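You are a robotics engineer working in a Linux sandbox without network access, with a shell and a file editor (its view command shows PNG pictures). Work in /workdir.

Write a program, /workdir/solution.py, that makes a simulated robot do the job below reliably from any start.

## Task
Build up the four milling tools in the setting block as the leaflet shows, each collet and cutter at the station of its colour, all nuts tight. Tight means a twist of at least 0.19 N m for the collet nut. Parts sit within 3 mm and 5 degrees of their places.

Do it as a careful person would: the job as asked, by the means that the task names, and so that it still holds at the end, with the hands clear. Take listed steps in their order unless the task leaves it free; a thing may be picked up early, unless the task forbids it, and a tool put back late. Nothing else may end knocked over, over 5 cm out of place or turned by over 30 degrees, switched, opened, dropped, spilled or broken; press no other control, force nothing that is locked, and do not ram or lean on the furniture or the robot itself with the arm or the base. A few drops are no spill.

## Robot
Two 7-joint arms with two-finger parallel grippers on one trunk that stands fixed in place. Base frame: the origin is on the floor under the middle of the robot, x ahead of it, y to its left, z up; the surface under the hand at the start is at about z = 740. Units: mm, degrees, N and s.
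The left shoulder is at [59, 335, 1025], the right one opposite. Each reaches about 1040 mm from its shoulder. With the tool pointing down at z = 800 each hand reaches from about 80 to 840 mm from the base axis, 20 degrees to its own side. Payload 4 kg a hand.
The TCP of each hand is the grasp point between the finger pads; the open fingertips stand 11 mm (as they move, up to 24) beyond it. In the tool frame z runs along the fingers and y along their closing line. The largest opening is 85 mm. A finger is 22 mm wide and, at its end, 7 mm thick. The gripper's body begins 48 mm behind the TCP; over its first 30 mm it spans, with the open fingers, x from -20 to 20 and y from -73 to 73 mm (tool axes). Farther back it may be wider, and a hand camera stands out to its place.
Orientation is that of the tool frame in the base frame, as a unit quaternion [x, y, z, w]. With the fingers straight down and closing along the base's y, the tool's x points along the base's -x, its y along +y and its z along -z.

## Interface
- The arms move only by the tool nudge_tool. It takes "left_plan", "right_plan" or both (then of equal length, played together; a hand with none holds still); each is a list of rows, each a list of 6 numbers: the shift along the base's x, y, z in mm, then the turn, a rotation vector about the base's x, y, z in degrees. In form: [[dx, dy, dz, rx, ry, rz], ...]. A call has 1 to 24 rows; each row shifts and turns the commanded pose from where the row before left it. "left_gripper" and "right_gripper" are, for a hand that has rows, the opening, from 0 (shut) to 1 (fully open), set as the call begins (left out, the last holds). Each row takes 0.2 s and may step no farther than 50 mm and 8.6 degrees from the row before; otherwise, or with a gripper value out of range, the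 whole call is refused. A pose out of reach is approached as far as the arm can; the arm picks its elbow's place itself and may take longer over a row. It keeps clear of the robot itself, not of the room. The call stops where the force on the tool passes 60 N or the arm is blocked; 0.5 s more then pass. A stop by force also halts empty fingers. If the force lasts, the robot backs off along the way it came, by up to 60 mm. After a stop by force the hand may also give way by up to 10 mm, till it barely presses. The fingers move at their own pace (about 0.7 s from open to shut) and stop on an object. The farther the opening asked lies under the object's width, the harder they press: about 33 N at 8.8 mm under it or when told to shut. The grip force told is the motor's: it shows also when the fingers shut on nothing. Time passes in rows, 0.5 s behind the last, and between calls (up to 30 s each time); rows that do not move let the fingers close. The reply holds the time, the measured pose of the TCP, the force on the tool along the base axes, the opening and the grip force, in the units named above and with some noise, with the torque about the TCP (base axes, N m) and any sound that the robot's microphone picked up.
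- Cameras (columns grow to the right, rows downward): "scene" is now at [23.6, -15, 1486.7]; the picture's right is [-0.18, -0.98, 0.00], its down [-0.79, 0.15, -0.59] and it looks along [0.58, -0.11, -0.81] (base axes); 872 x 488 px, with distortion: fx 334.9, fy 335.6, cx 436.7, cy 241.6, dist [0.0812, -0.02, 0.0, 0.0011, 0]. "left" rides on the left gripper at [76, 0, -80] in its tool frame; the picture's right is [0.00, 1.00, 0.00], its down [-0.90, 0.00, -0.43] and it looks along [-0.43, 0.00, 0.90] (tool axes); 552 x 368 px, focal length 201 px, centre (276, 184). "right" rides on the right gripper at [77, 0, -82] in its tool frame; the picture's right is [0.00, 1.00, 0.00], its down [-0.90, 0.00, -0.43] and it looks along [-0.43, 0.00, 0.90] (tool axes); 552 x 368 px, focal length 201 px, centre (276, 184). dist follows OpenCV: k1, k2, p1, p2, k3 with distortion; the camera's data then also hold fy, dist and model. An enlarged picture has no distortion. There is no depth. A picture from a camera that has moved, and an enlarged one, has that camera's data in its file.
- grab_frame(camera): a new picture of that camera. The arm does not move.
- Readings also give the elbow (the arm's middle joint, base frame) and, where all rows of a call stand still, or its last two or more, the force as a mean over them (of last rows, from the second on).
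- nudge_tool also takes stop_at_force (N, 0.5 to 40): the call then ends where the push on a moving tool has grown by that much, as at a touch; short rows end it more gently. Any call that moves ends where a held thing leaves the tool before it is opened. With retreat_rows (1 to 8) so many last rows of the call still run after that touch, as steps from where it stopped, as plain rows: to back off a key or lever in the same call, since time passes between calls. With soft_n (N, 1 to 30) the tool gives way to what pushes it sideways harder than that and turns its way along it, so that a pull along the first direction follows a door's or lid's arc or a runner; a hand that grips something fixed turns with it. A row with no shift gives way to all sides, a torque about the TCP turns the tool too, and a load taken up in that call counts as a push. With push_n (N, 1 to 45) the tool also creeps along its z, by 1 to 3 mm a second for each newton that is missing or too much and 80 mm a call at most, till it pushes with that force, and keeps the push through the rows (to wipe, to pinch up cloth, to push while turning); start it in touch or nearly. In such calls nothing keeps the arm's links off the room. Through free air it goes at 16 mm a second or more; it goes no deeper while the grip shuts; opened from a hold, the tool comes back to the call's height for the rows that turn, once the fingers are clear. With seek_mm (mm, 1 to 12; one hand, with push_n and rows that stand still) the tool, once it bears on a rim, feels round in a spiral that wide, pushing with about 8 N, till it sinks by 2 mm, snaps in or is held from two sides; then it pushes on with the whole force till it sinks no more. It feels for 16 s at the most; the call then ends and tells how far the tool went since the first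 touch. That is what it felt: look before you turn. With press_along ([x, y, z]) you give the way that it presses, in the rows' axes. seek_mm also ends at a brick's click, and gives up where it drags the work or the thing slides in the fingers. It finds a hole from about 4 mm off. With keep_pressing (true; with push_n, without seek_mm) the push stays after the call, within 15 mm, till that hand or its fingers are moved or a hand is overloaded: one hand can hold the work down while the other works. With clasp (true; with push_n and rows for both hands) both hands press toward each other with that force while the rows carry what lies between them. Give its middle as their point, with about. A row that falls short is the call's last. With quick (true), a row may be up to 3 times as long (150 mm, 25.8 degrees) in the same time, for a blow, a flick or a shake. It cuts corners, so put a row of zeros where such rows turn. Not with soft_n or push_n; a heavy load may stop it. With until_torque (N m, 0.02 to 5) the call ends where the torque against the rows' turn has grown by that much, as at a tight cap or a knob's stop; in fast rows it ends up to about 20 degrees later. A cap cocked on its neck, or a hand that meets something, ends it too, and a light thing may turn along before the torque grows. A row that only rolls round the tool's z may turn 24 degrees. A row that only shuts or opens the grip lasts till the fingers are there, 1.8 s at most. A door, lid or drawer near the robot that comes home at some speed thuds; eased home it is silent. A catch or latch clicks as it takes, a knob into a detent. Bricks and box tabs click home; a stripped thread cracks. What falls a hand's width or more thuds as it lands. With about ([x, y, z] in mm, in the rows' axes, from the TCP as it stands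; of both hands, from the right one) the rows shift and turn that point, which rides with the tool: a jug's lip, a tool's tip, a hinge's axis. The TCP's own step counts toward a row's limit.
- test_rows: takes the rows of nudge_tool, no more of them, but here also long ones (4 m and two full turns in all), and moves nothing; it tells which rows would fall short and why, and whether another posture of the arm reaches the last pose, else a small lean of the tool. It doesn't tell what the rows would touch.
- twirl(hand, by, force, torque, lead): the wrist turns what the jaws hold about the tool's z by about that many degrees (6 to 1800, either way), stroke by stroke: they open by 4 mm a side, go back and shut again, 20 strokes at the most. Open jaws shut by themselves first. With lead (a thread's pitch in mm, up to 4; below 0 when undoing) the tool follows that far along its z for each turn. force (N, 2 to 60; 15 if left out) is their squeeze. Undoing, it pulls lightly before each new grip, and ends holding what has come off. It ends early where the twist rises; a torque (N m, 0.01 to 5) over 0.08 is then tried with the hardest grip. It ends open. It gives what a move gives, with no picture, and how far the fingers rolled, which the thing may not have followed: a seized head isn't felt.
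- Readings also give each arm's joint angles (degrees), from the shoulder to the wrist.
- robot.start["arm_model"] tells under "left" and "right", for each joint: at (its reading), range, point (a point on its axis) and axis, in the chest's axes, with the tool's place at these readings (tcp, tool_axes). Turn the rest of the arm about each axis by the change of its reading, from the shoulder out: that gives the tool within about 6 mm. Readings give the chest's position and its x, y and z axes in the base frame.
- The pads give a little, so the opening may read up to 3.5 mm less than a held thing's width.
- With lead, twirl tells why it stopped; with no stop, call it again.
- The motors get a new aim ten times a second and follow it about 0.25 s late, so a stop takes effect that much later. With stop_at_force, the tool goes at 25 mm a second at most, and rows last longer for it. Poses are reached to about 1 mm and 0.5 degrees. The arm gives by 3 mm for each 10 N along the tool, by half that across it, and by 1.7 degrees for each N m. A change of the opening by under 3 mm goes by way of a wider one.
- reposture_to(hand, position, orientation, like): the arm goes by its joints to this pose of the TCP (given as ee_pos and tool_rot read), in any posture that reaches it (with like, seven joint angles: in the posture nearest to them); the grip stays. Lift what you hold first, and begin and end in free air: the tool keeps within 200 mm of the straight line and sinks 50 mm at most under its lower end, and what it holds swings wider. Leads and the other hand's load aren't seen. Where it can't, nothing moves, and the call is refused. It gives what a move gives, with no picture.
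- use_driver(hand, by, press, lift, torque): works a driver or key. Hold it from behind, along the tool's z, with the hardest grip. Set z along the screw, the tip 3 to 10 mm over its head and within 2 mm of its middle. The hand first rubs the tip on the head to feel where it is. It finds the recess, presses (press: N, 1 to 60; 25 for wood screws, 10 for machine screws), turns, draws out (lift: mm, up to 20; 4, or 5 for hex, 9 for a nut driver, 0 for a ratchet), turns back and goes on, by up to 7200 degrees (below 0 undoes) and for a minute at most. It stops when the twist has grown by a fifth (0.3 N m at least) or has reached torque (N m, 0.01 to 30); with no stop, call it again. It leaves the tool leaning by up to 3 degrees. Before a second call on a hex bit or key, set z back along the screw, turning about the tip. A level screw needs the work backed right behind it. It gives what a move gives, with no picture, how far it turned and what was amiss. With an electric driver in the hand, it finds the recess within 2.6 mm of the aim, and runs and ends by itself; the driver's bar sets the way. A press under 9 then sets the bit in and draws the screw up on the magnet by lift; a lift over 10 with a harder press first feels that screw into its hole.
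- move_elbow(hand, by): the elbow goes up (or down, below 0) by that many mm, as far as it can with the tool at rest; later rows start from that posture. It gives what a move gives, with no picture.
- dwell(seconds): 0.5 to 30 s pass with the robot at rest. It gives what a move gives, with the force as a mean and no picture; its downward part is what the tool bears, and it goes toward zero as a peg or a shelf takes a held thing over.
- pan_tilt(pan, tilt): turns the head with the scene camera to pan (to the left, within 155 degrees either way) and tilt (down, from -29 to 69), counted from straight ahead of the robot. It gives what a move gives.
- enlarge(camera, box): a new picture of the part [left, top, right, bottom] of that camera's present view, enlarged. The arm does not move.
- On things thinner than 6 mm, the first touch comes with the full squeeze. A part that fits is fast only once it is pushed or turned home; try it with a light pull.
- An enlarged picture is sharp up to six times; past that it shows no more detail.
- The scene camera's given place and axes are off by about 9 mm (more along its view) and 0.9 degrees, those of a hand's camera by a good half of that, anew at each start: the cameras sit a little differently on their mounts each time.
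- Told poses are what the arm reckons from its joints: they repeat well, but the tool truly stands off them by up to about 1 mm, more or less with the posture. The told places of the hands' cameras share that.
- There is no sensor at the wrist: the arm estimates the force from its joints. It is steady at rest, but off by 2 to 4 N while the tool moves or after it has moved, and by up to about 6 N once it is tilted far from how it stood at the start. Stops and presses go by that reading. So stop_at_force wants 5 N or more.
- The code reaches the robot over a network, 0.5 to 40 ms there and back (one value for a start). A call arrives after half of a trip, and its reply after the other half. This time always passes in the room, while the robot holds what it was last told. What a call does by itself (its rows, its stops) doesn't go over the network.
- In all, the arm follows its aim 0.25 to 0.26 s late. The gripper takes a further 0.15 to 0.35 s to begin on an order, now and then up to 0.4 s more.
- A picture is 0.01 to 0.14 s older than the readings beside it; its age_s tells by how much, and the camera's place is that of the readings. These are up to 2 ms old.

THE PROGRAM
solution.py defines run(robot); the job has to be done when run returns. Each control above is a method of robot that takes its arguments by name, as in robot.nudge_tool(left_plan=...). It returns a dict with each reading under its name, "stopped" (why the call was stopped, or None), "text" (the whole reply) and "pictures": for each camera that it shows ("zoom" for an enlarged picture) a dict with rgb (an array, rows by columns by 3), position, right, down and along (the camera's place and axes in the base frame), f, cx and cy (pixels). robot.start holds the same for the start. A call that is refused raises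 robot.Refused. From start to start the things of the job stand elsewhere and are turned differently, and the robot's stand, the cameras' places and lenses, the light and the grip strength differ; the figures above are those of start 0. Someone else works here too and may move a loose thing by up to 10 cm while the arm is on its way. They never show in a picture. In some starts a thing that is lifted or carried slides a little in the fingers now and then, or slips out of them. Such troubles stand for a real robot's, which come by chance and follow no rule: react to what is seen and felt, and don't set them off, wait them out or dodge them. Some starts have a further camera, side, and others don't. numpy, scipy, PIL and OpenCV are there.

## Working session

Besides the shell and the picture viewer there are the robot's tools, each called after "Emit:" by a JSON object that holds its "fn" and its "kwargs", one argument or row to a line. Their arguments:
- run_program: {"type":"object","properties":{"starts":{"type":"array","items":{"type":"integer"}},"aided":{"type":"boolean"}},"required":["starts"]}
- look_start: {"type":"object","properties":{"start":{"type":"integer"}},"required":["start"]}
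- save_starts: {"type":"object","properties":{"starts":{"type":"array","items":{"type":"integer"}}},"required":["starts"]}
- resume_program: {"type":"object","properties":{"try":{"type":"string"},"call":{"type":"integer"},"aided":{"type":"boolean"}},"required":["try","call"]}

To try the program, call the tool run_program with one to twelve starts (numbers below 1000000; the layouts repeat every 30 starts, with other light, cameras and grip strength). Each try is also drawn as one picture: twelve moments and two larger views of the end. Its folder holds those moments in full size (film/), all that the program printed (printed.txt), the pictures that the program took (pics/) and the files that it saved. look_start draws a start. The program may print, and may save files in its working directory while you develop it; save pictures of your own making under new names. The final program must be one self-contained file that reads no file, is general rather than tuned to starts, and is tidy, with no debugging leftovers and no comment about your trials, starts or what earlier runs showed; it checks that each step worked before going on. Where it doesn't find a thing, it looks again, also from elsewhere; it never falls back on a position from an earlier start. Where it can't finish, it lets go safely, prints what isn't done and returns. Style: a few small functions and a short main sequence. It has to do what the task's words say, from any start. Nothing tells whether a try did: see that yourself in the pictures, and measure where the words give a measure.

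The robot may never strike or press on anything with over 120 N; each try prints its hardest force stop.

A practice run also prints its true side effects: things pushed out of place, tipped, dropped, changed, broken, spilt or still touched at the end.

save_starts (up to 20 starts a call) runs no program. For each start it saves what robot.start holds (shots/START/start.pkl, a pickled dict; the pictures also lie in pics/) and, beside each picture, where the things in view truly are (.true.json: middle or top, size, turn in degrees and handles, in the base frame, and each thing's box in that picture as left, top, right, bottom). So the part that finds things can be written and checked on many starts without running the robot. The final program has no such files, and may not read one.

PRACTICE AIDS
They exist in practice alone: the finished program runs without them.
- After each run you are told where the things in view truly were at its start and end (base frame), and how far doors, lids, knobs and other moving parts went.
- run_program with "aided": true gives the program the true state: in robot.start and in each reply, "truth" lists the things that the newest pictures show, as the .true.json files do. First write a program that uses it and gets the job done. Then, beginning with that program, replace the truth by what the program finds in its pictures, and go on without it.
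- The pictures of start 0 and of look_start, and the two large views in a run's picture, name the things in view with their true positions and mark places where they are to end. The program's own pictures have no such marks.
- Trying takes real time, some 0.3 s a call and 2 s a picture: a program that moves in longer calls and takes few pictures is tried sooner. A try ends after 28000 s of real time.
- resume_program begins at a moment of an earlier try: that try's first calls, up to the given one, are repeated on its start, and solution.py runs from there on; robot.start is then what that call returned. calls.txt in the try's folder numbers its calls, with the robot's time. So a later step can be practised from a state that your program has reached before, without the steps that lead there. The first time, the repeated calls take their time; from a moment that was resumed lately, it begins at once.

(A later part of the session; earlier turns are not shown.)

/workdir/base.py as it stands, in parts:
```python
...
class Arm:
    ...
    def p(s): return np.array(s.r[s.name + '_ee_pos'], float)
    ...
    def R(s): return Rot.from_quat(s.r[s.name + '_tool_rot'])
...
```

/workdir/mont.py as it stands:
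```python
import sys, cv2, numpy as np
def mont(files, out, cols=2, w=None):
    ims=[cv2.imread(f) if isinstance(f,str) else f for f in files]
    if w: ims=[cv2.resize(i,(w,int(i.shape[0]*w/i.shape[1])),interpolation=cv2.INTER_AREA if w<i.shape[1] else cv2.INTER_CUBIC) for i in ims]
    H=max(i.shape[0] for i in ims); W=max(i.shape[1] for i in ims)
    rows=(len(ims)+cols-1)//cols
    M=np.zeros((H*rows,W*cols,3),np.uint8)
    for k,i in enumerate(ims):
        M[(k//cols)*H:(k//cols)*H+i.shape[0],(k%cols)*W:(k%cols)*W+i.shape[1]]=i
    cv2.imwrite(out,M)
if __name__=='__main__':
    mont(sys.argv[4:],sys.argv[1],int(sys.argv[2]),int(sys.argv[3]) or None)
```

Emit:
{"fn": "run_program", "kwargs": {
  "starts": [0],
  "aided": true
}}

```text
start 0: the program ran to its end; ended at 55 s after 74 calls; force stops 0; side effects: none; picture: runs/003_start0/film.png
truly, at the start (base frame, mm): tool holder middle [440.0, -25.0, 780.0], turned -12.0 degrees; red collet middle [500.0, -318.0, 758.0], turned 28.0 degrees; twist drill middle [744.0, -313.0, 786.0], turned -103.0 degrees; tool holder middle [786.0, -18.0, 780.0], turned 33.0 degrees; blue collet middle [526.0, -168.0, 758.0], turned 2.0 degrees; end mill middle [722.0, -410.0, 786.0], turned -103.0 degrees; tool holder middle [710.0, -148.0, 780.0], turned 56.0 degrees; green collet middle [456.0, -463.0, 758.0], turned -40.0 degrees; ball mill middle [755.0, -264.0, 786.0], turned -103.0 degrees; tool holder middle [778.0, 106.0, 780.0], turned -108.0 degrees; yellow collet middle [658.0, -371.0, 758.0], turned 157.0 degrees; reamer middle [733.0, -362.0, 786.0], turned -103.0 degrees; collet nut middle [580.0, 365.0, 753.0], turned 0.0 degrees; collet nut middle [552.0, 148.0, 753.0],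 turned 175.0 degrees; collet nut middle [476.0, 220.0, 753.0], turned -127.0 degrees; collet nut middle [421.0, 117.0, 753.0], turned -80.0 degrees
truly, at the end (base frame, mm): tool holder middle [440.0, -25.0, 780.0], turned -12.0 degrees; red collet middle [500.0, -318.0, 758.0], turned 28.0 degrees; twist drill middle [744.0, -313.0, 786.0], turned -103.0 degrees; tool holder middle [786.0, -18.0, 780.0], turned 33.0 degrees; blue collet middle [526.0, -168.0, 758.0], turned 2.0 degrees; end mill middle [722.0, -410.0, 786.0], turned -103.0 degrees; tool holder middle [710.0, -148.0, 780.0], turned 56.0 degrees; green collet middle [456.0, -463.0, 758.0], turned -40.0 degrees; ball mill middle [755.0, -264.0, 786.0], turned -103.0 degrees; tool holder middle [778.0, 106.0, 780.0], turned -108.0 degrees; yellow collet middle [658.0, -371.0, 758.0], turned 157.0 degrees; reamer middle [733.0, -362.0, 786.0], turned -103.0 degrees; collet nut middle [580.0, 365.0, 753.0], turned 0.0 degrees; collet nut middle [552.0, 148.0, 753.0], turned 175.0 degrees; collet nut middle [474.0, 141.0, 753.0], turned -120.0 degrees; collet nut middle [421.0, 117.0, 753.0], turned -80.0 degrees
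.8, 111.5, 116.9, 61.6, 99.1] stop None ["right joints allow a turn about the tool's z of: [310.0, -170.0]"]
 t 40.1 [ 501.1 -329.9  999.4] [0.2 0.1 0.3] F [-1.8, -0.6, 1.0] T [0.11, -0.27, -0.09] w 85.2 0.0 J [-42.8, 55.5, -96.9, 88.4, 55.2, 96.4, 130.3] stop None ["right joints allow a turn about the tool's z of: [350.0, -50.0]"]
 t 41.0 [ 501.2 -329.6 1000.4] [0.2 0.5 0.2] F [-1.6, -0.4, 1.1] T [0.05, -0.21, -0.08] w 85.2 0.1 J [-42.5, 55.5, -96.7, 88.0, 55.0, 96.7, 130.5] stop None ["right joints allow a turn about the tool's z of: [350.0, -50.0]"]
 t 42.4 [ 501.2 -329.6 1000.4] [0.2 0.5 0.2] F [-1.7, -0.5, 1.2] T [0.06, -0.22, -0.07] w 60.5 0.0 J [-42.5, 55.5, -96.7, 88.0, 55.0, 96.7, 130.5] stop None ["right joints allow a turn about the tool's z of: [350.0, -50.0]"]
 t 43.7 [ 501.2 -329.6 1000.4] [0.2 0.5 0.2] F [-1.6, -0.3, 1.2] T [0.04, -0.22, -0.06] w 40.3 0.0 J [-42.5, 55.5, -96.7, 88.0, 55.0, 96.7, 130.5] stop None ["right joints allow a turn about the tool's z of: [350.0, -50.0]"]
 t 45.0 [ 501.2 -329.6 1000.4] [0.2 0.5 0.2] F [-1.7, -0.3, 1.2] T [0.04, -0.24, -0.06] w 20.5 0.1 J [-42.5, 55.5, -96.7, 88.0, 55.0, 96.7, 130.5] stop None ["right joints allow a turn about the tool's z of: [350.0, -50.0]"]
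 t 46.3 [ 501.2 -329.6 1000.4] [0.2 0.5 0.2] F [-1.6, -0.3, 1.1] T [0.06, -0.23, -0.06] w 0.0 24.5 J [-42.5, 55.5, -96.7, 88.0, 55.0, 96.7, 130.5] stop None ["right joints allow a turn about the tool's z of: [350.0, -50.0]"]
 t 49.0 [475.2 221.9 950.5] [0. 0. 0.] F [0.5, -0.3, 0.0] T [-0.04, 0.23, -0.02] w 85.2 0.2 J [-24.4, 35.4, -62.0, 96.5, 33.3, 68.7, 134.1] stop None ["left joints allow a turn about the tool's z of: [70.0, -360.0]"]
 t 50.3 [476.1 219.4 849.6] [-0.1 25.2 -0.2] F [-2.9, 0.1, 1.9] T [-0.44, -0.48, -0.07] w 85.2 0.0 J [-14.5, 58.5, -53.3, 78.4, 30.6, 85.5, 140.0] stop None ["left joints allow a turn about the tool's z of: [60.0, -360.0]"]
 t 52.4 [460.7 219.7 820. ] [ 0.1 -0.   0.3] F [0.9, 0.1, 1.8] T [-0.14, 0.16, 0.0] w 85.2 0.1 J [-17.6, 44.2, -51.1, 109.0, 45.6, 49.9, 122.4] stop None ["left joints allow a turn about the tool's z of: [70.0, -360.0]"]
 t 55.3 [433.6 219.2 797.2] [  0.3 -32.7  -0.2] F [-0.3, 2.2, -0.7] T [-0.18, -0.28, -0.1] w 85.2 0.1 J [-6.5, 47.0, -49.6, 145.0, 122.8, 57.3, 34.0] stop None ['left hand out of reach, approached as far as the arm can: row 5 (row 5: joint 4 at its end (1 is at the shoulder); short by 4.0 mm and 3.0 degrees)', "left joints allow a turn about the tool's z of: [140.0, -230.0]"]
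```

```bash
cd /workdir; D=$(ls -d runs/* | tail -1); echo $D; ls $D $D/pics | head -150 | tr '\n' ' '; cat $D/printed.txt
```

```text
runs/003_start0
runs/003_start0: calls.txt film film.png pics printed.txt shots.pkl solution.py  runs/003_start0/pics: 000_left.json 000_left.png 000_right.json 000_right.png 000_scene.json 000_scene.png 003_zoom.json 003_zoom.png 006_zoom.json 006_zoom.png 007_zoom.json 007_zoom.png 008_zoom.json 008_zoom.png 010_zoom.json 010_zoom.png 011_zoom.json 011_zoom.png 012_zoom.json 012_zoom.png 014_zoom.json 014_zoom.png 015_zoom.json 015_zoom.png 016_zoom.json 016_zoom.png 019_zoom.json 019_zoom.png 020_zoom.json 020_zoom.png 021_zoom.json 021_zoom.png 023_zoom.json 023_zoom.png 024_zoom.json 024_zoom.png 025_zoom.json 025_zoom.png 028_zoom.json 028_zoom.png 029_zoom.json 029_zoom.png 030_zoom.json 030_zoom.png 033_zoom.json 033_zoom.png 035_zoom.json 035_zoom.png 038_zoom.json 038_zoom.png 040_zoom.json 040_zoom.png 044_zoom.json 044_zoom.png 046_zoom.json 046_zoom.png 048_zoom.json 048_zoom.png 052_zoom.json 052_zoom.png 053_zoom.json 053_zoom.png 054_zoom.json 054_zoom.png 055_zoom.json 055_zoom.png 056_zoom.json 056_zoom.png 058_zoom.json 058_zoom.png 059_zoom.json 059_zoom.png 060_zoom.json 060_zoom.png 061_zoom.json 061_zoom.png 062_zoom.json 062_zoom.png 066_right.json 066_right.png 068_right.json 068_right.png 070_right.json 070_right.png 072_right.json 072_right.png 075_right.json 075_right.png 078_zoom.json 078_zoom.png 081_zoom.json 081_zoom.png 083_zoom.json 083_zoom.png  t 2.7 [ 400.7  449.1 1050.1] [0. 0. 0.] F [-0.8, 1.9, 0.2] T [-0.41, 0.02, -0.12] w 85.2 0.2 J [-73.9, 22.4, -75.5, 95.8, 22.1, 79.2, 175.2] stop None ["left joints allow a turn about the tool's z of: [40.0, -360.0]"]
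t: 2.7
left_ee_pos: [400.7, 449.1, 1050.1]
left_tool_rot: [0.0, 1.0, 0.0, 0.0]
left_ft_force: [-0.8, 1.9, 0.2]
left_wrist_torque: [-0.41, 0.02, -0.12]
left_grip_width: 85.2
left_gripper_force: 0.2
left_joint angles: [-73.9, 22.4, -75.5, 95.8, 22.1, 79.2, 175.2]
left_elbow: [93.0, 480.9, 1415.9]
right_ee_pos: [506.5, -197.2, 1025.3]
right_tool_rot: [0.0, 1.0, 0.0, 0.0]
right_ft_force: [-0.3, 0.1, 0.1]
right_wrist_torque: [0.07, -0.03, -0.09]
right_grip_width: 85.2
right_gripper_force: 0.0
right_joint angles: [-14.7, 31.2, -52.3, 80.7, 24.6, 79.9, 142.3]
right_elbow: [264.9, -391.9, 1386.8]
left joints allow a turn about the tool's z of: [40.0, -360.0]
chest position: [0.0, -0.2, 1024.6]
chest axes: [[1.0, 0.0, 0.0], [0.0, 1.0, 0.0], [0.0, 0.0, 1.0]]
head pan, tilt: [-10.7, 53.7] [] 2.145815372467041
 t 4.2 [600.1 -89.4 950. ] [-0.   0.2 -0.1] F [-1.4, -0.6, 0.3] T [0.18, -0.32, -0.03] w 85.2 0.0 J [5.5, 49.8, -44.7, 59.4, 32.8, 82.2, 136.8] stop None ["right joints allow a turn about the tool's z of: [350.0, -50.0]"]
1.3011102676391602
0.8930220603942871 dict_keys(['stopped', 'text', '2.27 times; it has an f, cx and cy of its own', 'truth', 'pictures']) 2.27 times; it has an f, cx and cy of its own {'position': array([ 523.4,  -89.2, 1032.2]), 'right': array([ 6.0e-04,  1.0e+00, -1.2e-03]), 'down': array([0.9043, 0.    , 0.4267]), 'along': array([ 0.4268, -0.0013, -0.9043]), 'f': 457.2, 'cx': 277.1, 'cy': 222.6, 'age_s': 0.084}
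 t 5.7 [600.1 -90.5 900.4] [-0.2 24.6  0.3] F [-0.7, -1.8, 1.1] T [0.26, -0.08, -0.03] w 85.2 0.0 J [15.0, 73.1, -42.3, 16.1, 28.2, 116.5, 150.7] stop None ["right joints allow a turn about the tool's z of: [330.0, -20.0]"]
 t 6.8 [ 599.8 -190.2  899.1] [ 0.3 25.1 -0. ] F [-0.7, 0.7, -0.6] T [-0.12, -0.03, 0.03] w 85.2 0.0 J [2.2, 67.2, -42.4, 33.4, 28.0, 109.9, 154.7] stop None ["right joints allow a turn about the tool's z of: [350.0, -20.0]"]
 t 9.3 [598.  -79.4 899.4] [-0.2 25.  -0.2] F [-0.5, -1.9, -0.2] T [0.46, -0.02, -0.09] w 85.2 0.0 J [19.5, 72.9, -10.8, 12.1, 0.1, 118.3, 155.1] stop None ['right hand out of reach, approached as far as the arm can: row 4 (row 4: joint 6 at its end (1 is at the shoulder); short by 23.0 mm and 0.0 degrees)', "right joints allow a turn about the tool's z of: [330.0, -20.0]"]
 t 11.5 [560.1 -90.  860. ] [  0.2 -20.    0.4] F [1.2, -0.9, 0.9] T [0.31, 0.25, 0.22] w 85.2 0.0 J [21.9, 35.3, -13.6, 100.2, 34.9, 32.3, 120.7] stop None ["right joints allow a turn about the tool's z of: [360.0, -80.0]"]
 t 14.4 [600.4 -90.4 899.2] [59.9 -0.1 -0.1] F [-0.7, -0.8, 2.1] T [0.26, -0.27, 0.08] w 85.2 0.1 J [-2.3, 79.4, -104.3, 64.8, 86.3, 107.2, 175.5] stop None ["right joints allow a turn about the tool's z of: [360.0, 0.0]"]
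 t 17.9 [600.3 -89.6 901.2] [-60.2  -0.   -0.3] F [-0.1, 0.1, 0.4] T [0.11, 0.02, 0.09] w 85.2 0.0 J [-3.2, 70.9, -88.0, 63.8, 71.8, 96.8, 58.5] stop None ["right joints allow a turn about the tool's z of: [300.0, -110.0]"]
 t 20.1 [ 440.6 -101.5  950.3] [ 0.5 -0.5  0.1] F [0.7, -0.5, -0.9] T [0.12, 0.0, 0.11] w 85.2 0.0 J [-10.6, 64.8, -100.9, 94.0, 64.2, 98.0, 92.7] stop None ["right joints allow a turn about the tool's z of: [320.0, -90.0]"]
 t 21.6 [438.6 -23.7 898.7] [-0.2 25.4 -0.4] F [-0.4, -2.0, 0.7] T [0.21, -0.07, -0.09] w 85.2 0.1 J [3.7, 74.9, -89.4, 65.3, 51.7, 104.1, 106.0] stop None ["right joints allow a turn about the tool's z of: [340.0, -70.0]"]
 t 22.9 [400.6 -26.3 880.6] [-0.1 -0.1  0. ] F [0.5, -1.1, 1.8] T [0.24, 0.07, 0.07] w 85.2 0.1 J [0.6, 64.7, -88.1, 97.2, 65.2, 85.3, 83.5] stop None ["right joints allow a turn about the tool's z of: [360.0, -100.0]"]
 t 24.8 [340.1 -23.7 800.9] [  0.2 -45.1   0.2] F [1.2, -1.6, 1.4] T [0.52, 0.2, 0.1] w 85.2 0.0 J [42.0, 59.9, -53.6, 131.3, 99.9, 87.8, 12.6] stop None ["right joints allow a turn about the tool's z of: [190.0, -160.0]"]
 t 25.9 [349.2 -48.3 796.4] [ 13.9 -46.6   0.8] F [-0.9, -0.7, -0.2] T [0.4, -0.29, -0.03] w 85.2 0.1 J [34.7, 65.4, -55.3, 145.0, 116.9, 95.4, 13.2] stop None ['right hand out of reach, approached as far as the arm can: row 3 (row 3: joint 4 at its end (1 is at the shoulder); short by 14.0 mm and 8.0 degrees)', "right joints allow a turn about the tool's z of: [200.0, -160.0]"]
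 t 28.1 [ 400.7 -200.7  950.4] [0.2 0.3 0.2] F [0.3, -0.4, 0.0] T [0.13, 0.01, -0.04] w 85.2 0.1 J [-29.0, 58.4, -102.2, 107.6, 56.0, 90.5, 98.0] stop None ["right joints allow a turn about the tool's z of: [330.0, -90.0]"]
 t 29.8 [ 500.1 -317.6  848.7] [ 0.  24.8 -0.3] F [-1.6, 0.2, 0.1] T [0.0, -0.17, 0.05] w 85.2 0.0 J [-29.1, 73.2, -79.8, 75.2, 54.1, 103.0, 135.1] stop None ["right joints allow a turn about the tool's z of: [360.0, -50.0]"]
 t 31.1 [ 479.8 -317.8  821.1] [-0.2 -0.  -0.2] F [1.0, -0.7, 0.4] T [0.07, 0.12, -0.12] w 85.2 0.0 J [-41.3, 67.3, -83.6, 107.9, 70.0, 77.6, 116.7] stop None ["right joints allow a turn about the tool's z of: [360.0, -60.0]"]
 t 32.9 [ 460.9 -318.   796.8] [  0.  -32.8   0.4] F [-0.7, 0.5, 0.9] T [0.23, -0.11, -0.11] w 85.2 0.1 J [-44.2, 78.6, -86.0, 144.8, 119.1, 85.1, 75.5] stop None ['right hand out of reach, approached as far as the arm can: row 5 (row 5: joint 4 at its end (1 is at the shoulder); short by 3.0 mm and 3.0 degrees)', "right joints allow a turn about the tool's z of: [260.0, -110.0]"]
 t 34.9 [ 600.4 -329.5  949.8] [ 0.1 -0.1 -0. ] F [-0.3, -0.6, -0.7] T [0.27, -0.1, 0.05] w 85.2 0.1 J [-32.2, 64.9, -91.2, 73.0, 66.3, 98.1, 137.4] stop None ["right joints allow a turn about the tool's z of: [360.0, -40.0]"]
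 t 36.4 [ 719.6 -337.5  899.5] [ 0.  -0.1 -0.2] F [-1.3, -0.8, 0.5] T [0.13, -0.16, 0.15] w 85.2 0.1 J [-18.1, 72.9, -84.2, 41.8, 74.5, 98.9, 156.0] stop None ["right joints allow a turn about the tool's z of: [340.0, -20.0]"]
 t 38.2 [ 669.8 -337.   850.7] [ -0.2 -40.2  -0.2] F [1.3, -0.8, 1.2] T [0.3, 0.33, 0.07] w 85.2 0.1 J [-43.5, 71.0, -79.8, 111.5, 116.9, 61.6, 99.1] stop None ["right joints allow a turn about the tool's z of: [310.0, -170.0]"]
 t 40.1 [ 501.1 -329.9  999.4] [0.2 0.1 0.3] F [-1.8, -0.6, 1.0] T [0.11, -0.27, -0.09] w 85.2 0.0 J [-42.8, 55.5, -96.9, 88.4, 55.2, 96.4, 130.3] stop None ["right joints allow a turn about the tool's z of: [350.0, -50.0]"]
 t 41.0 [ 501.2 -329.6 1000.4] [0.2 0.5 0.2] F [-1.6, -0.4, 1.1] T [0.05, -0.21, -0.08] w 85.2 0.1 J [-42.5, 55.5, -96.7, 88.0, 55.0, 96.7, 130.5] stop None ["right joints allow a turn about the tool's z of: [350.0, -50.0]"]
 t 42.4 [ 501.2 -329.6 1000.4] [0.2 0.5 0.2] F [-1.7, -0.5, 1.2] T [0.06, -0.22, -0.07] w 60.5 0.0 J [-42.5, 55.5, -96.7, 88.0, 55.0, 96.7, 130.5] stop None ["right joints allow a turn about the tool's z of: [350.0, -50.0]"]
 t 43.7 [ 501.2 -329.6 1000.4] [0.2 0.5 0.2] F [-1.6, -0.3, 1.2] T [0.04, -0.22, -0.06] w 40.3 0.0 J [-42.5, 55.5, -96.7, 88.0, 55.0, 96.7, 130.5] stop None ["right joints allow a turn about the tool's z of: [350.0, -50.0]"]
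 t 45.0 [ 501.2 -329.6 1000.4] [0.2 0.5 0.2] F [-1.7, -0.3, 1.2] T [0.04, -0.24, -0.06] w 20.5 0.1 J [-42.5, 55.5, -96.7, 88.0, 55.0, 96.7, 130.5] stop None ["right joints allow a turn about the tool's z of: [350.0, -50.0]"]
 t 46.3 [ 501.2 -329.6 1000.4] [0.2 0.5 0.2] F [-1.6, -0.3, 1.1] T [0.06, -0.23, -0.06] w 0.0 24.5 J [-42.5, 55.5, -96.7, 88.0, 55.0, 96.7, 130.5] stop None ["right joints allow a turn about the tool's z of: [350.0, -50.0]"]
 t 49.0 [475.2 221.9 950.5] [0. 0. 0.] F [0.5, -0.3, 0.0] T [-0.04, 0.23, -0.02] w 85.2 0.2 J [-24.4, 35.4, -62.0, 96.5, 33.3, 68.7, 134.1] stop None ["left joints allow a turn about the tool's z of: [70.0, -360.0]"]
 t 50.3 [476.1 219.4 849.6] [-0.1 25.2 -0.2] F [-2.9, 0.1, 1.9] T [-0.44, -0.48, -0.07] w 85.2 0.0 J [-14.5, 58.5, -53.3, 78.4, 30.6, 85.5, 140.0] stop None ["left joints allow a turn about the tool's z of: [60.0, -360.0]"]
 t 52.4 [460.7 219.7 820. ] [ 0.1 -0.   0.3] F [0.9, 0.1, 1.8] T [-0.14, 0.16, 0.0] w 85.2 0.1 J [-17.6, 44.2, -51.1, 109.0, 45.6, 49.9, 122.4] stop None ["left joints allow a turn about the tool's z of: [70.0, -360.0]"]
 t 55.3 [433.6 219.2 797.2] [  0.3 -32.7  -0.2] F [-0.3, 2.2, -0.7] T [-0.18, -0.28, -0.1] w 85.2 0.1 J [-6.5, 47.0, -49.6, 145.0, 122.8, 57.3, 34.0] stop None ['left hand out of reach, approached as far as the arm can: row 5 (row 5: joint 4 at its end (1 is at the shoulder); short by 4.0 mm and 3.0 degrees)', "left joints allow a turn about the tool's z of: [140.0, -230.0]"]
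```

```bash
cd /workdir; P=runs/003_start0/pics; python3 mont.py v/a.png 3 0 $P/003_zoom.png $P/00[678]_zoom.png $P/019_zoom.png $P/02[01]_zoom.png $P/02[34]_zoom.png $P/03[358]_zoom.png $P/040_zoom.png $P/04[468]_zoom.png;  python3 mont.py v/b.png 3 0 $P/05[2-9]_zoom.png $P/06[012]_zoom.png $P/06[68]_right.png $P/07[25]_right.png
```

```text
(no output)
```

View /workdir/v/a.png

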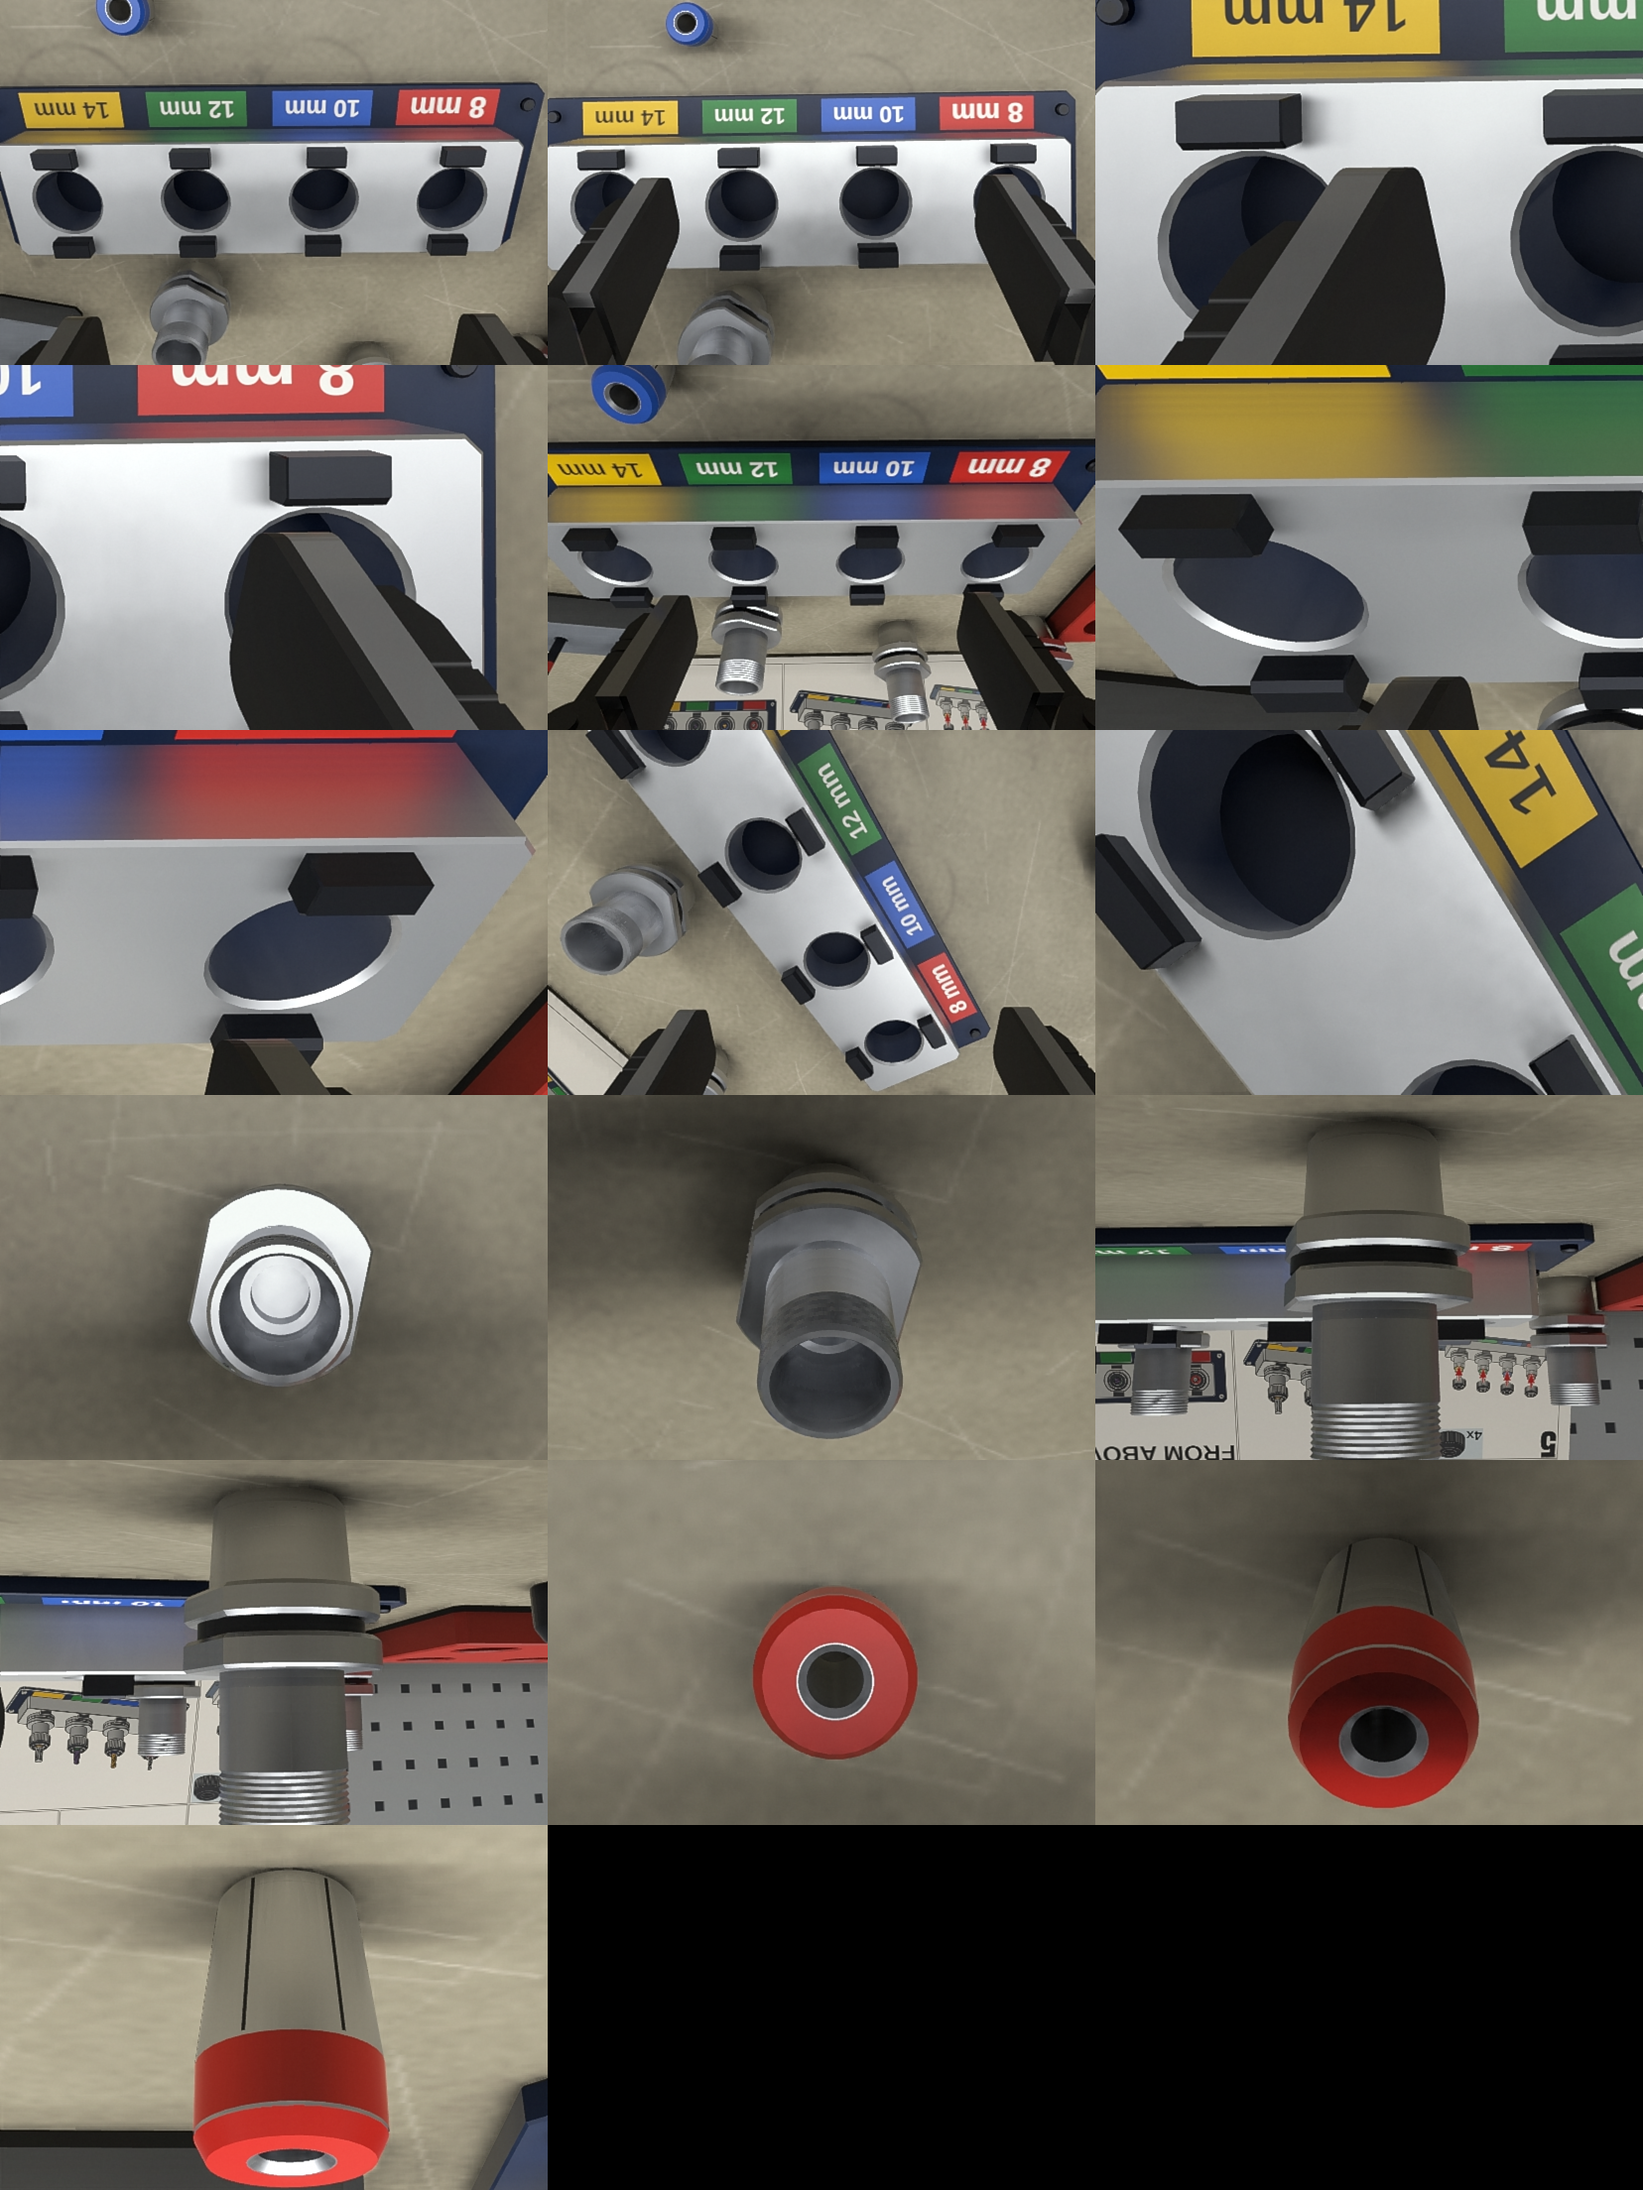

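View /workdir/v/b.png

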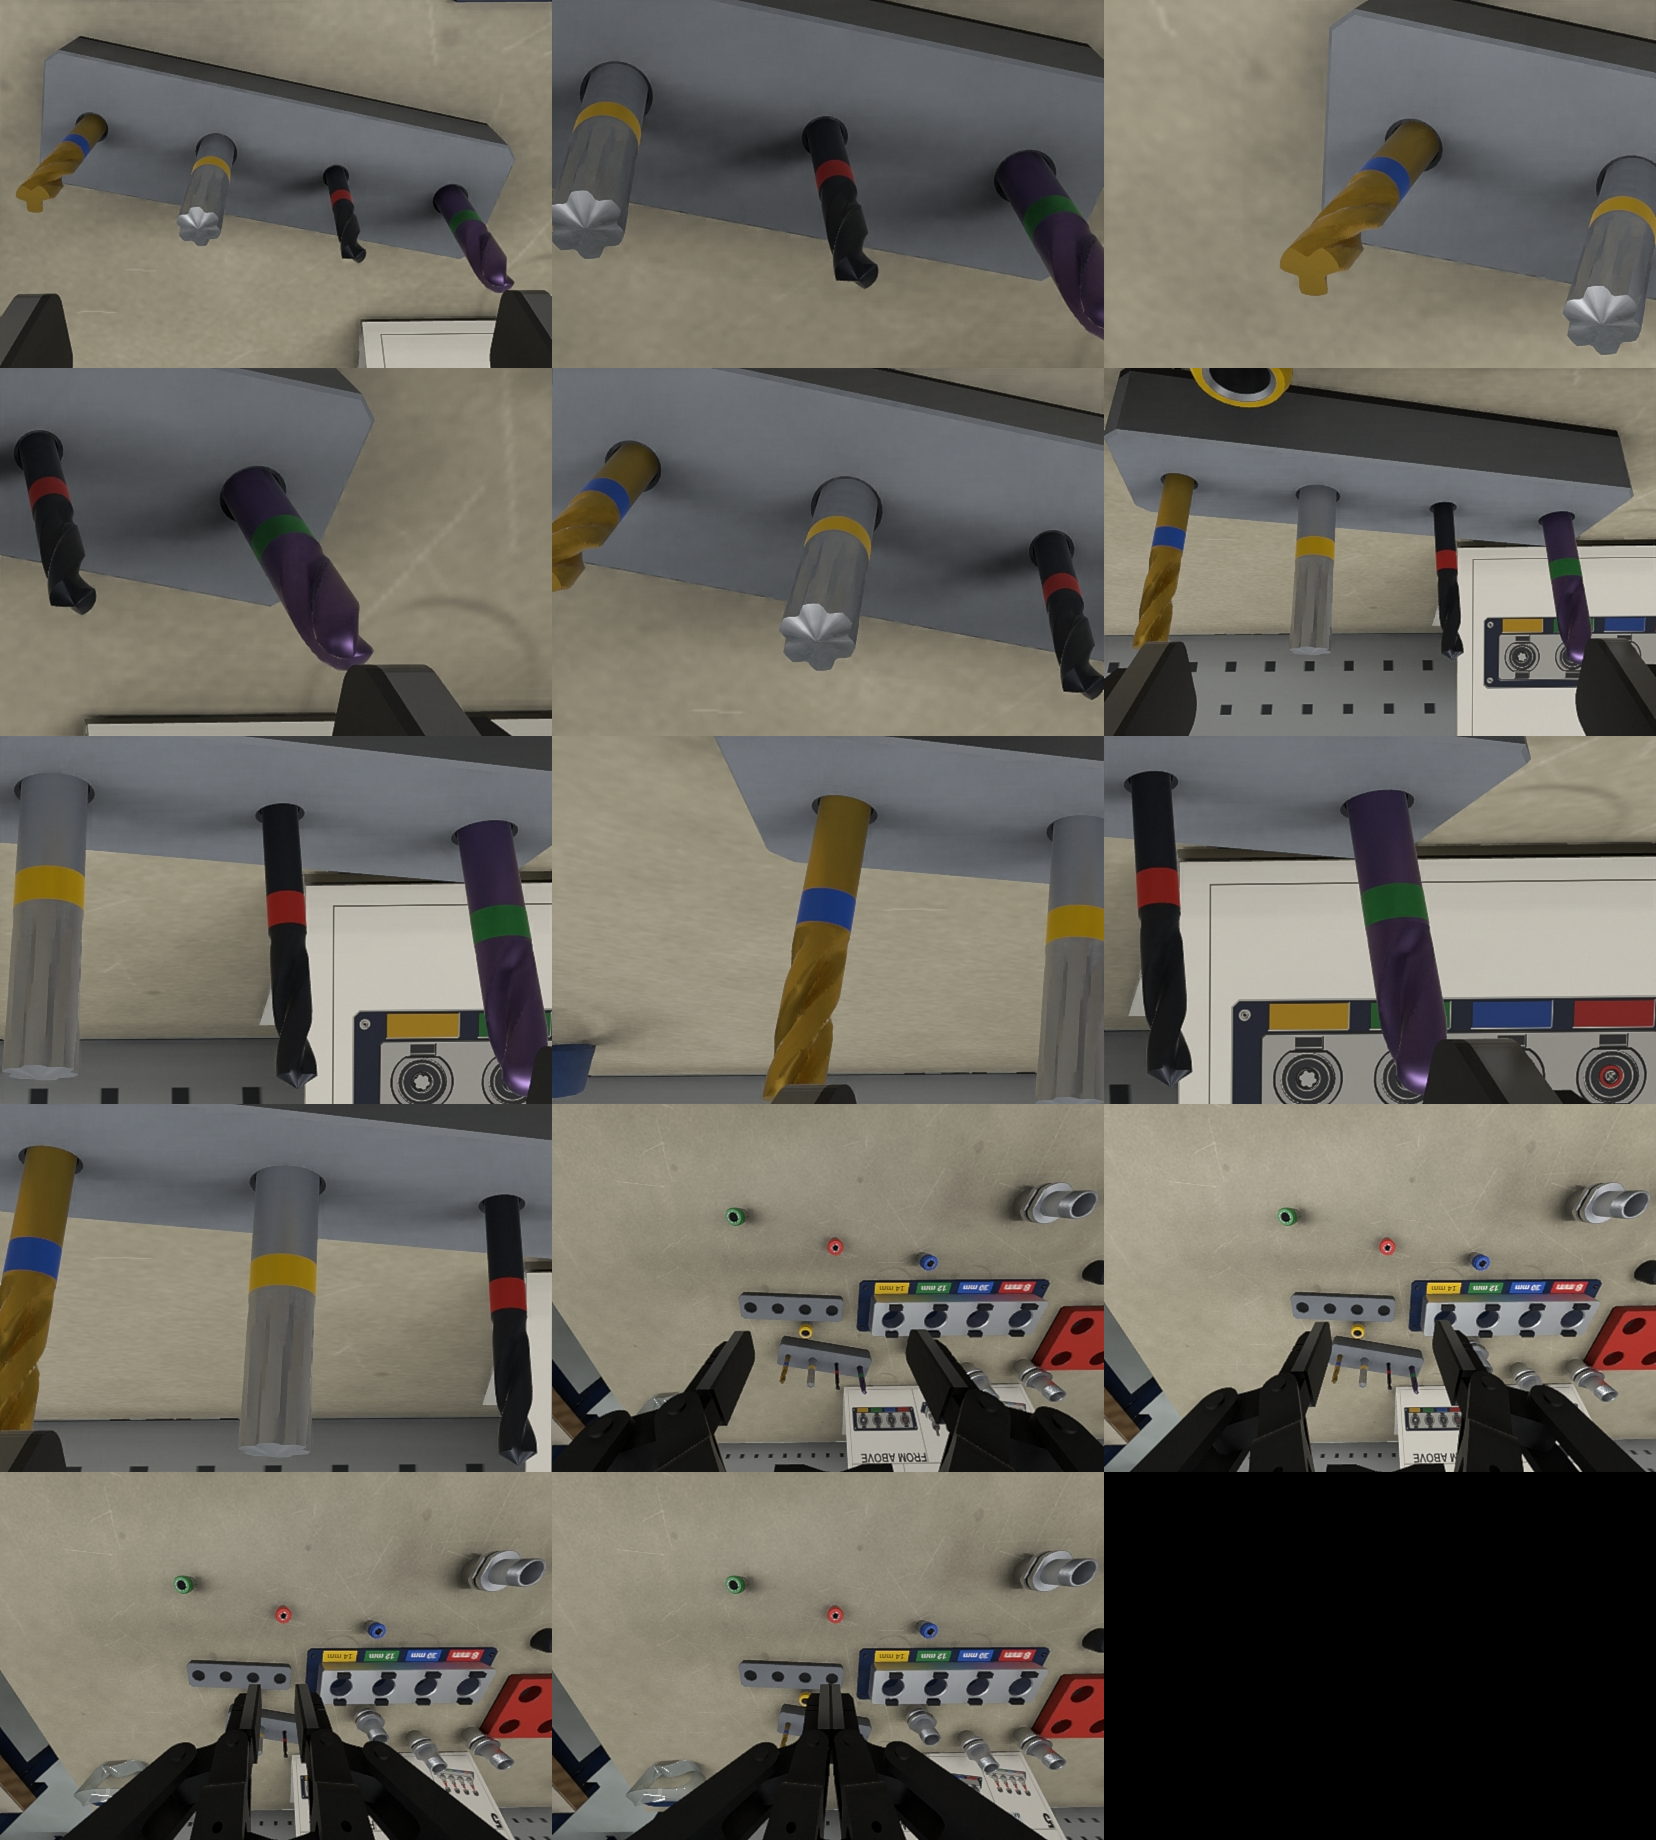

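```bash
cd /workdir; cp runs/003_start0/shots.pkl s003.pkl; python3 -c "import torch" ; python3 -c "import cv2,scipy,numpy,sys;print(cv2.__version__,scipy.__version__,numpy.__version__,sys.version)"; cat > vt.py <<'EOF'
import pickle, cv2, numpy as np
from scipy.spatial.transform import Rotation as Rot
from scipy.optimize import least_squares
from scipy.ndimage import map_coordinates, gaussian_filter
from mont import mont
np.set_printoptions(precision=2, suppress=True, linewidth=180)
class View:
    def __init__(s, pic, cal=np.zeros(6)):
        s.pic=pic; s.rgb=pic['rgb']; s.f=pic['f']; s.c=np.array([pic['cx']-.5,pic['cy']-.5])
        s.R0=Rot.from_matrix(np.array([pic['right'],pic['down'],pic['along']]).T).as_matrix(); s.p0=np.array(pic['position'],float)
        s.set(cal)
    def set(s,cal):
        s.p=s.p0+s.R0@cal[:3]; s.R=s.R0@Rot.from_rotvec(cal[3:6],degrees=True).as_matrix(); return s
    def px(s,P):
        q=(np.asarray(P,float)-s.p)@s.R
        return s.c+s.f*q[...,:2]/q[...,2:]
    def ray(s,uv):
        uv=np.asarray(uv,float)
        return np.concatenate([(uv-s.c)/s.f,np.ones(uv.shape[:-1]+(1,))],-1)@s.R.T
    def hit(s,uv,z):
        d=s.ray(uv); return s.p+d*((z-s.p[2])/d[...,2:])
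    def plane(s,o,a,b,w,h,res):
        U,V=np.meshgrid((np.arange(w)-w/2)*res,(np.arange(h)-h/2)*res)
        uv=s.px(np.array(o)+U[...,None]*np.array(a)+V[...,None]*np.array(b)).astype(np.float32)
        return cv2.remap(s.rgb,uv[...,0],uv[...,1],cv2.INTER_LINEAR)
def load(f):
    return [(list(s['pictures'].values())[0],s) for s in pickle.load(open(f,'rb'))]
EOF
cat > t.py <<'EOF'
from vt import *
S=load('s003.pkl')
def masks(rgb):
    h=cv2.cvtColor(rgb,cv2.COLOR_RGB2HSV).astype(int); H,s,v=h[...,0],h[...,1],h[...,2]
    return [(s>110)&(v>80)&((H<8)|(H>172)),(s>110)&(v>100)&(H>100)&(H<125),(s>90)&(v>60)&(H>50)&(H<80),(s>130)&(v>120)&(H>17)&(H<30)]
for i in [0,1,4,7,10,13,16]:
    v=View(S[i][0]); out=[]
    for m in masks(v.rgb):
        cs,_=cv2.findContours(m.astype(np.uint8),cv2.RETR_EXTERNAL,cv2.CHAIN_APPROX_NONE)
        for c in cs:
            if cv2.contourArea(c)>800:
                P=v.hit(c[:,0].astype(float),746)[:,:2].astype(np.float32); r=cv2.minAreaRect(P); out.append(np.r_[r[0],r[1],r[2]].round(1))
    print(i,v.p0,out)
v=View(S[0][0])
mont([v.plane([615,-90,z],[0,-1,0],[-1,0,0],1200,480,.25)[...,::-1] for z in (746,776)],'v/a.png',1)
EOF
python3 t.py
```

```text
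4.12.0 1.16.1 2.3.5 3.13.15 (main, Aug  5 2026, 12:25:43) [GCC 15.3.0]
0 [ 523.4  -89.2 1032.2] [array([580.3,  17.8,  22.6,  62.6,   0.1]), array([580.5, -60. ,  62.3,  22.1,  90. ]), array([ 581.1, -138.4,   62.6,   22.1,   90. ]), array([ 582. , -216.7,   62.3,   21.6,   90. ])]
1 [ 564.2  -90.8 1006.7] [array([581.1,  19.1,  22.4,  61.9,   0.3]), array([581.5, -59.2,  22.8,  63.1,   0.6]), array([ 521.3, -177.6,   27.9,   27.7,   33.3]), array([ 582.1, -137.7,   60.2,   20.3,   89.6]), array([ 583. , -215.9,   20.8,   61.8,    0.5])]
4 [ 564.6 -190.3 1005.5] [array([580.2,  21.8,  22.3,  62.3,   0.3]), array([581.1, -56.7,  22.3,  62.2,   0.3]), array([ 582.1, -134.8,   19.9,   60.3,    0.3]), array([ 583.3, -212.9,   20.5,   59.7,    0.3])]
7 [ 563.1  -79.1 1005.8] [array([581.9,  18.3,  61.7,  22.3,  89.8]), array([582.4, -60.1,  62.4,  22.3,  89.8]), array([ 522.1, -178.5,   29.5,   26.8,   89.8]), array([ 583.1, -138.5,   20. ,   60.6,    0.7]), array([ 583.9, -216.3,   61.1,   21. ,   89.8])]
10 [459.9 -90.9 910.5] [array([764.8, 146.7, 127.9,  48.3,  29.6]), array([610.8,  21.6,  37.7,  23.4,  90. ]), array([582.1,  19.1,  22.9,  63. ,   0.1]), array([610.8, -60.6,  46.7,  25.1,  89.9]), array([583.2, -59.7,  22.3,  62.6,   0.1]), array([ 538.8, -187.4,   29. ,   31.5,   38.5]), array([ 584. , -139.3,   22.3,   63.5,    0. ]), array([ 612.9, -222.2,   63.6,   26.1,   89.9]), array([ 584.4, -219.3,   22.3,   64.1,    0.7])]
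13 [ 561.7 -156.5  980.8] [array([579.6,  20.4,  23.5,  62.8,   0.3]), array([579.5, -57.7,  22.6,  62.9,   0.2]), array([ 580. , -136.1,   20.9,   60.9,    0.7])]
16 [562.4 -22.9 983.1] [array([581.1,  -2.8,  22.2,  20.6,   0.6]), array([ 520.2, -189.4,   28.8,   27.1,   66. ]), array([581.3, -60.3,  22.4,  62.8,   0.4]), array([ 581.6, -138.5,   21.2,   61.8,    0.5]), array([ 583.3, -218. ,   21.3,   62. ,    0.4])]Traceback (most recent call last):
  File "<string>", line 1, in <module>
    import torch
ModuleNotFoundError: No module named 'torch'
```

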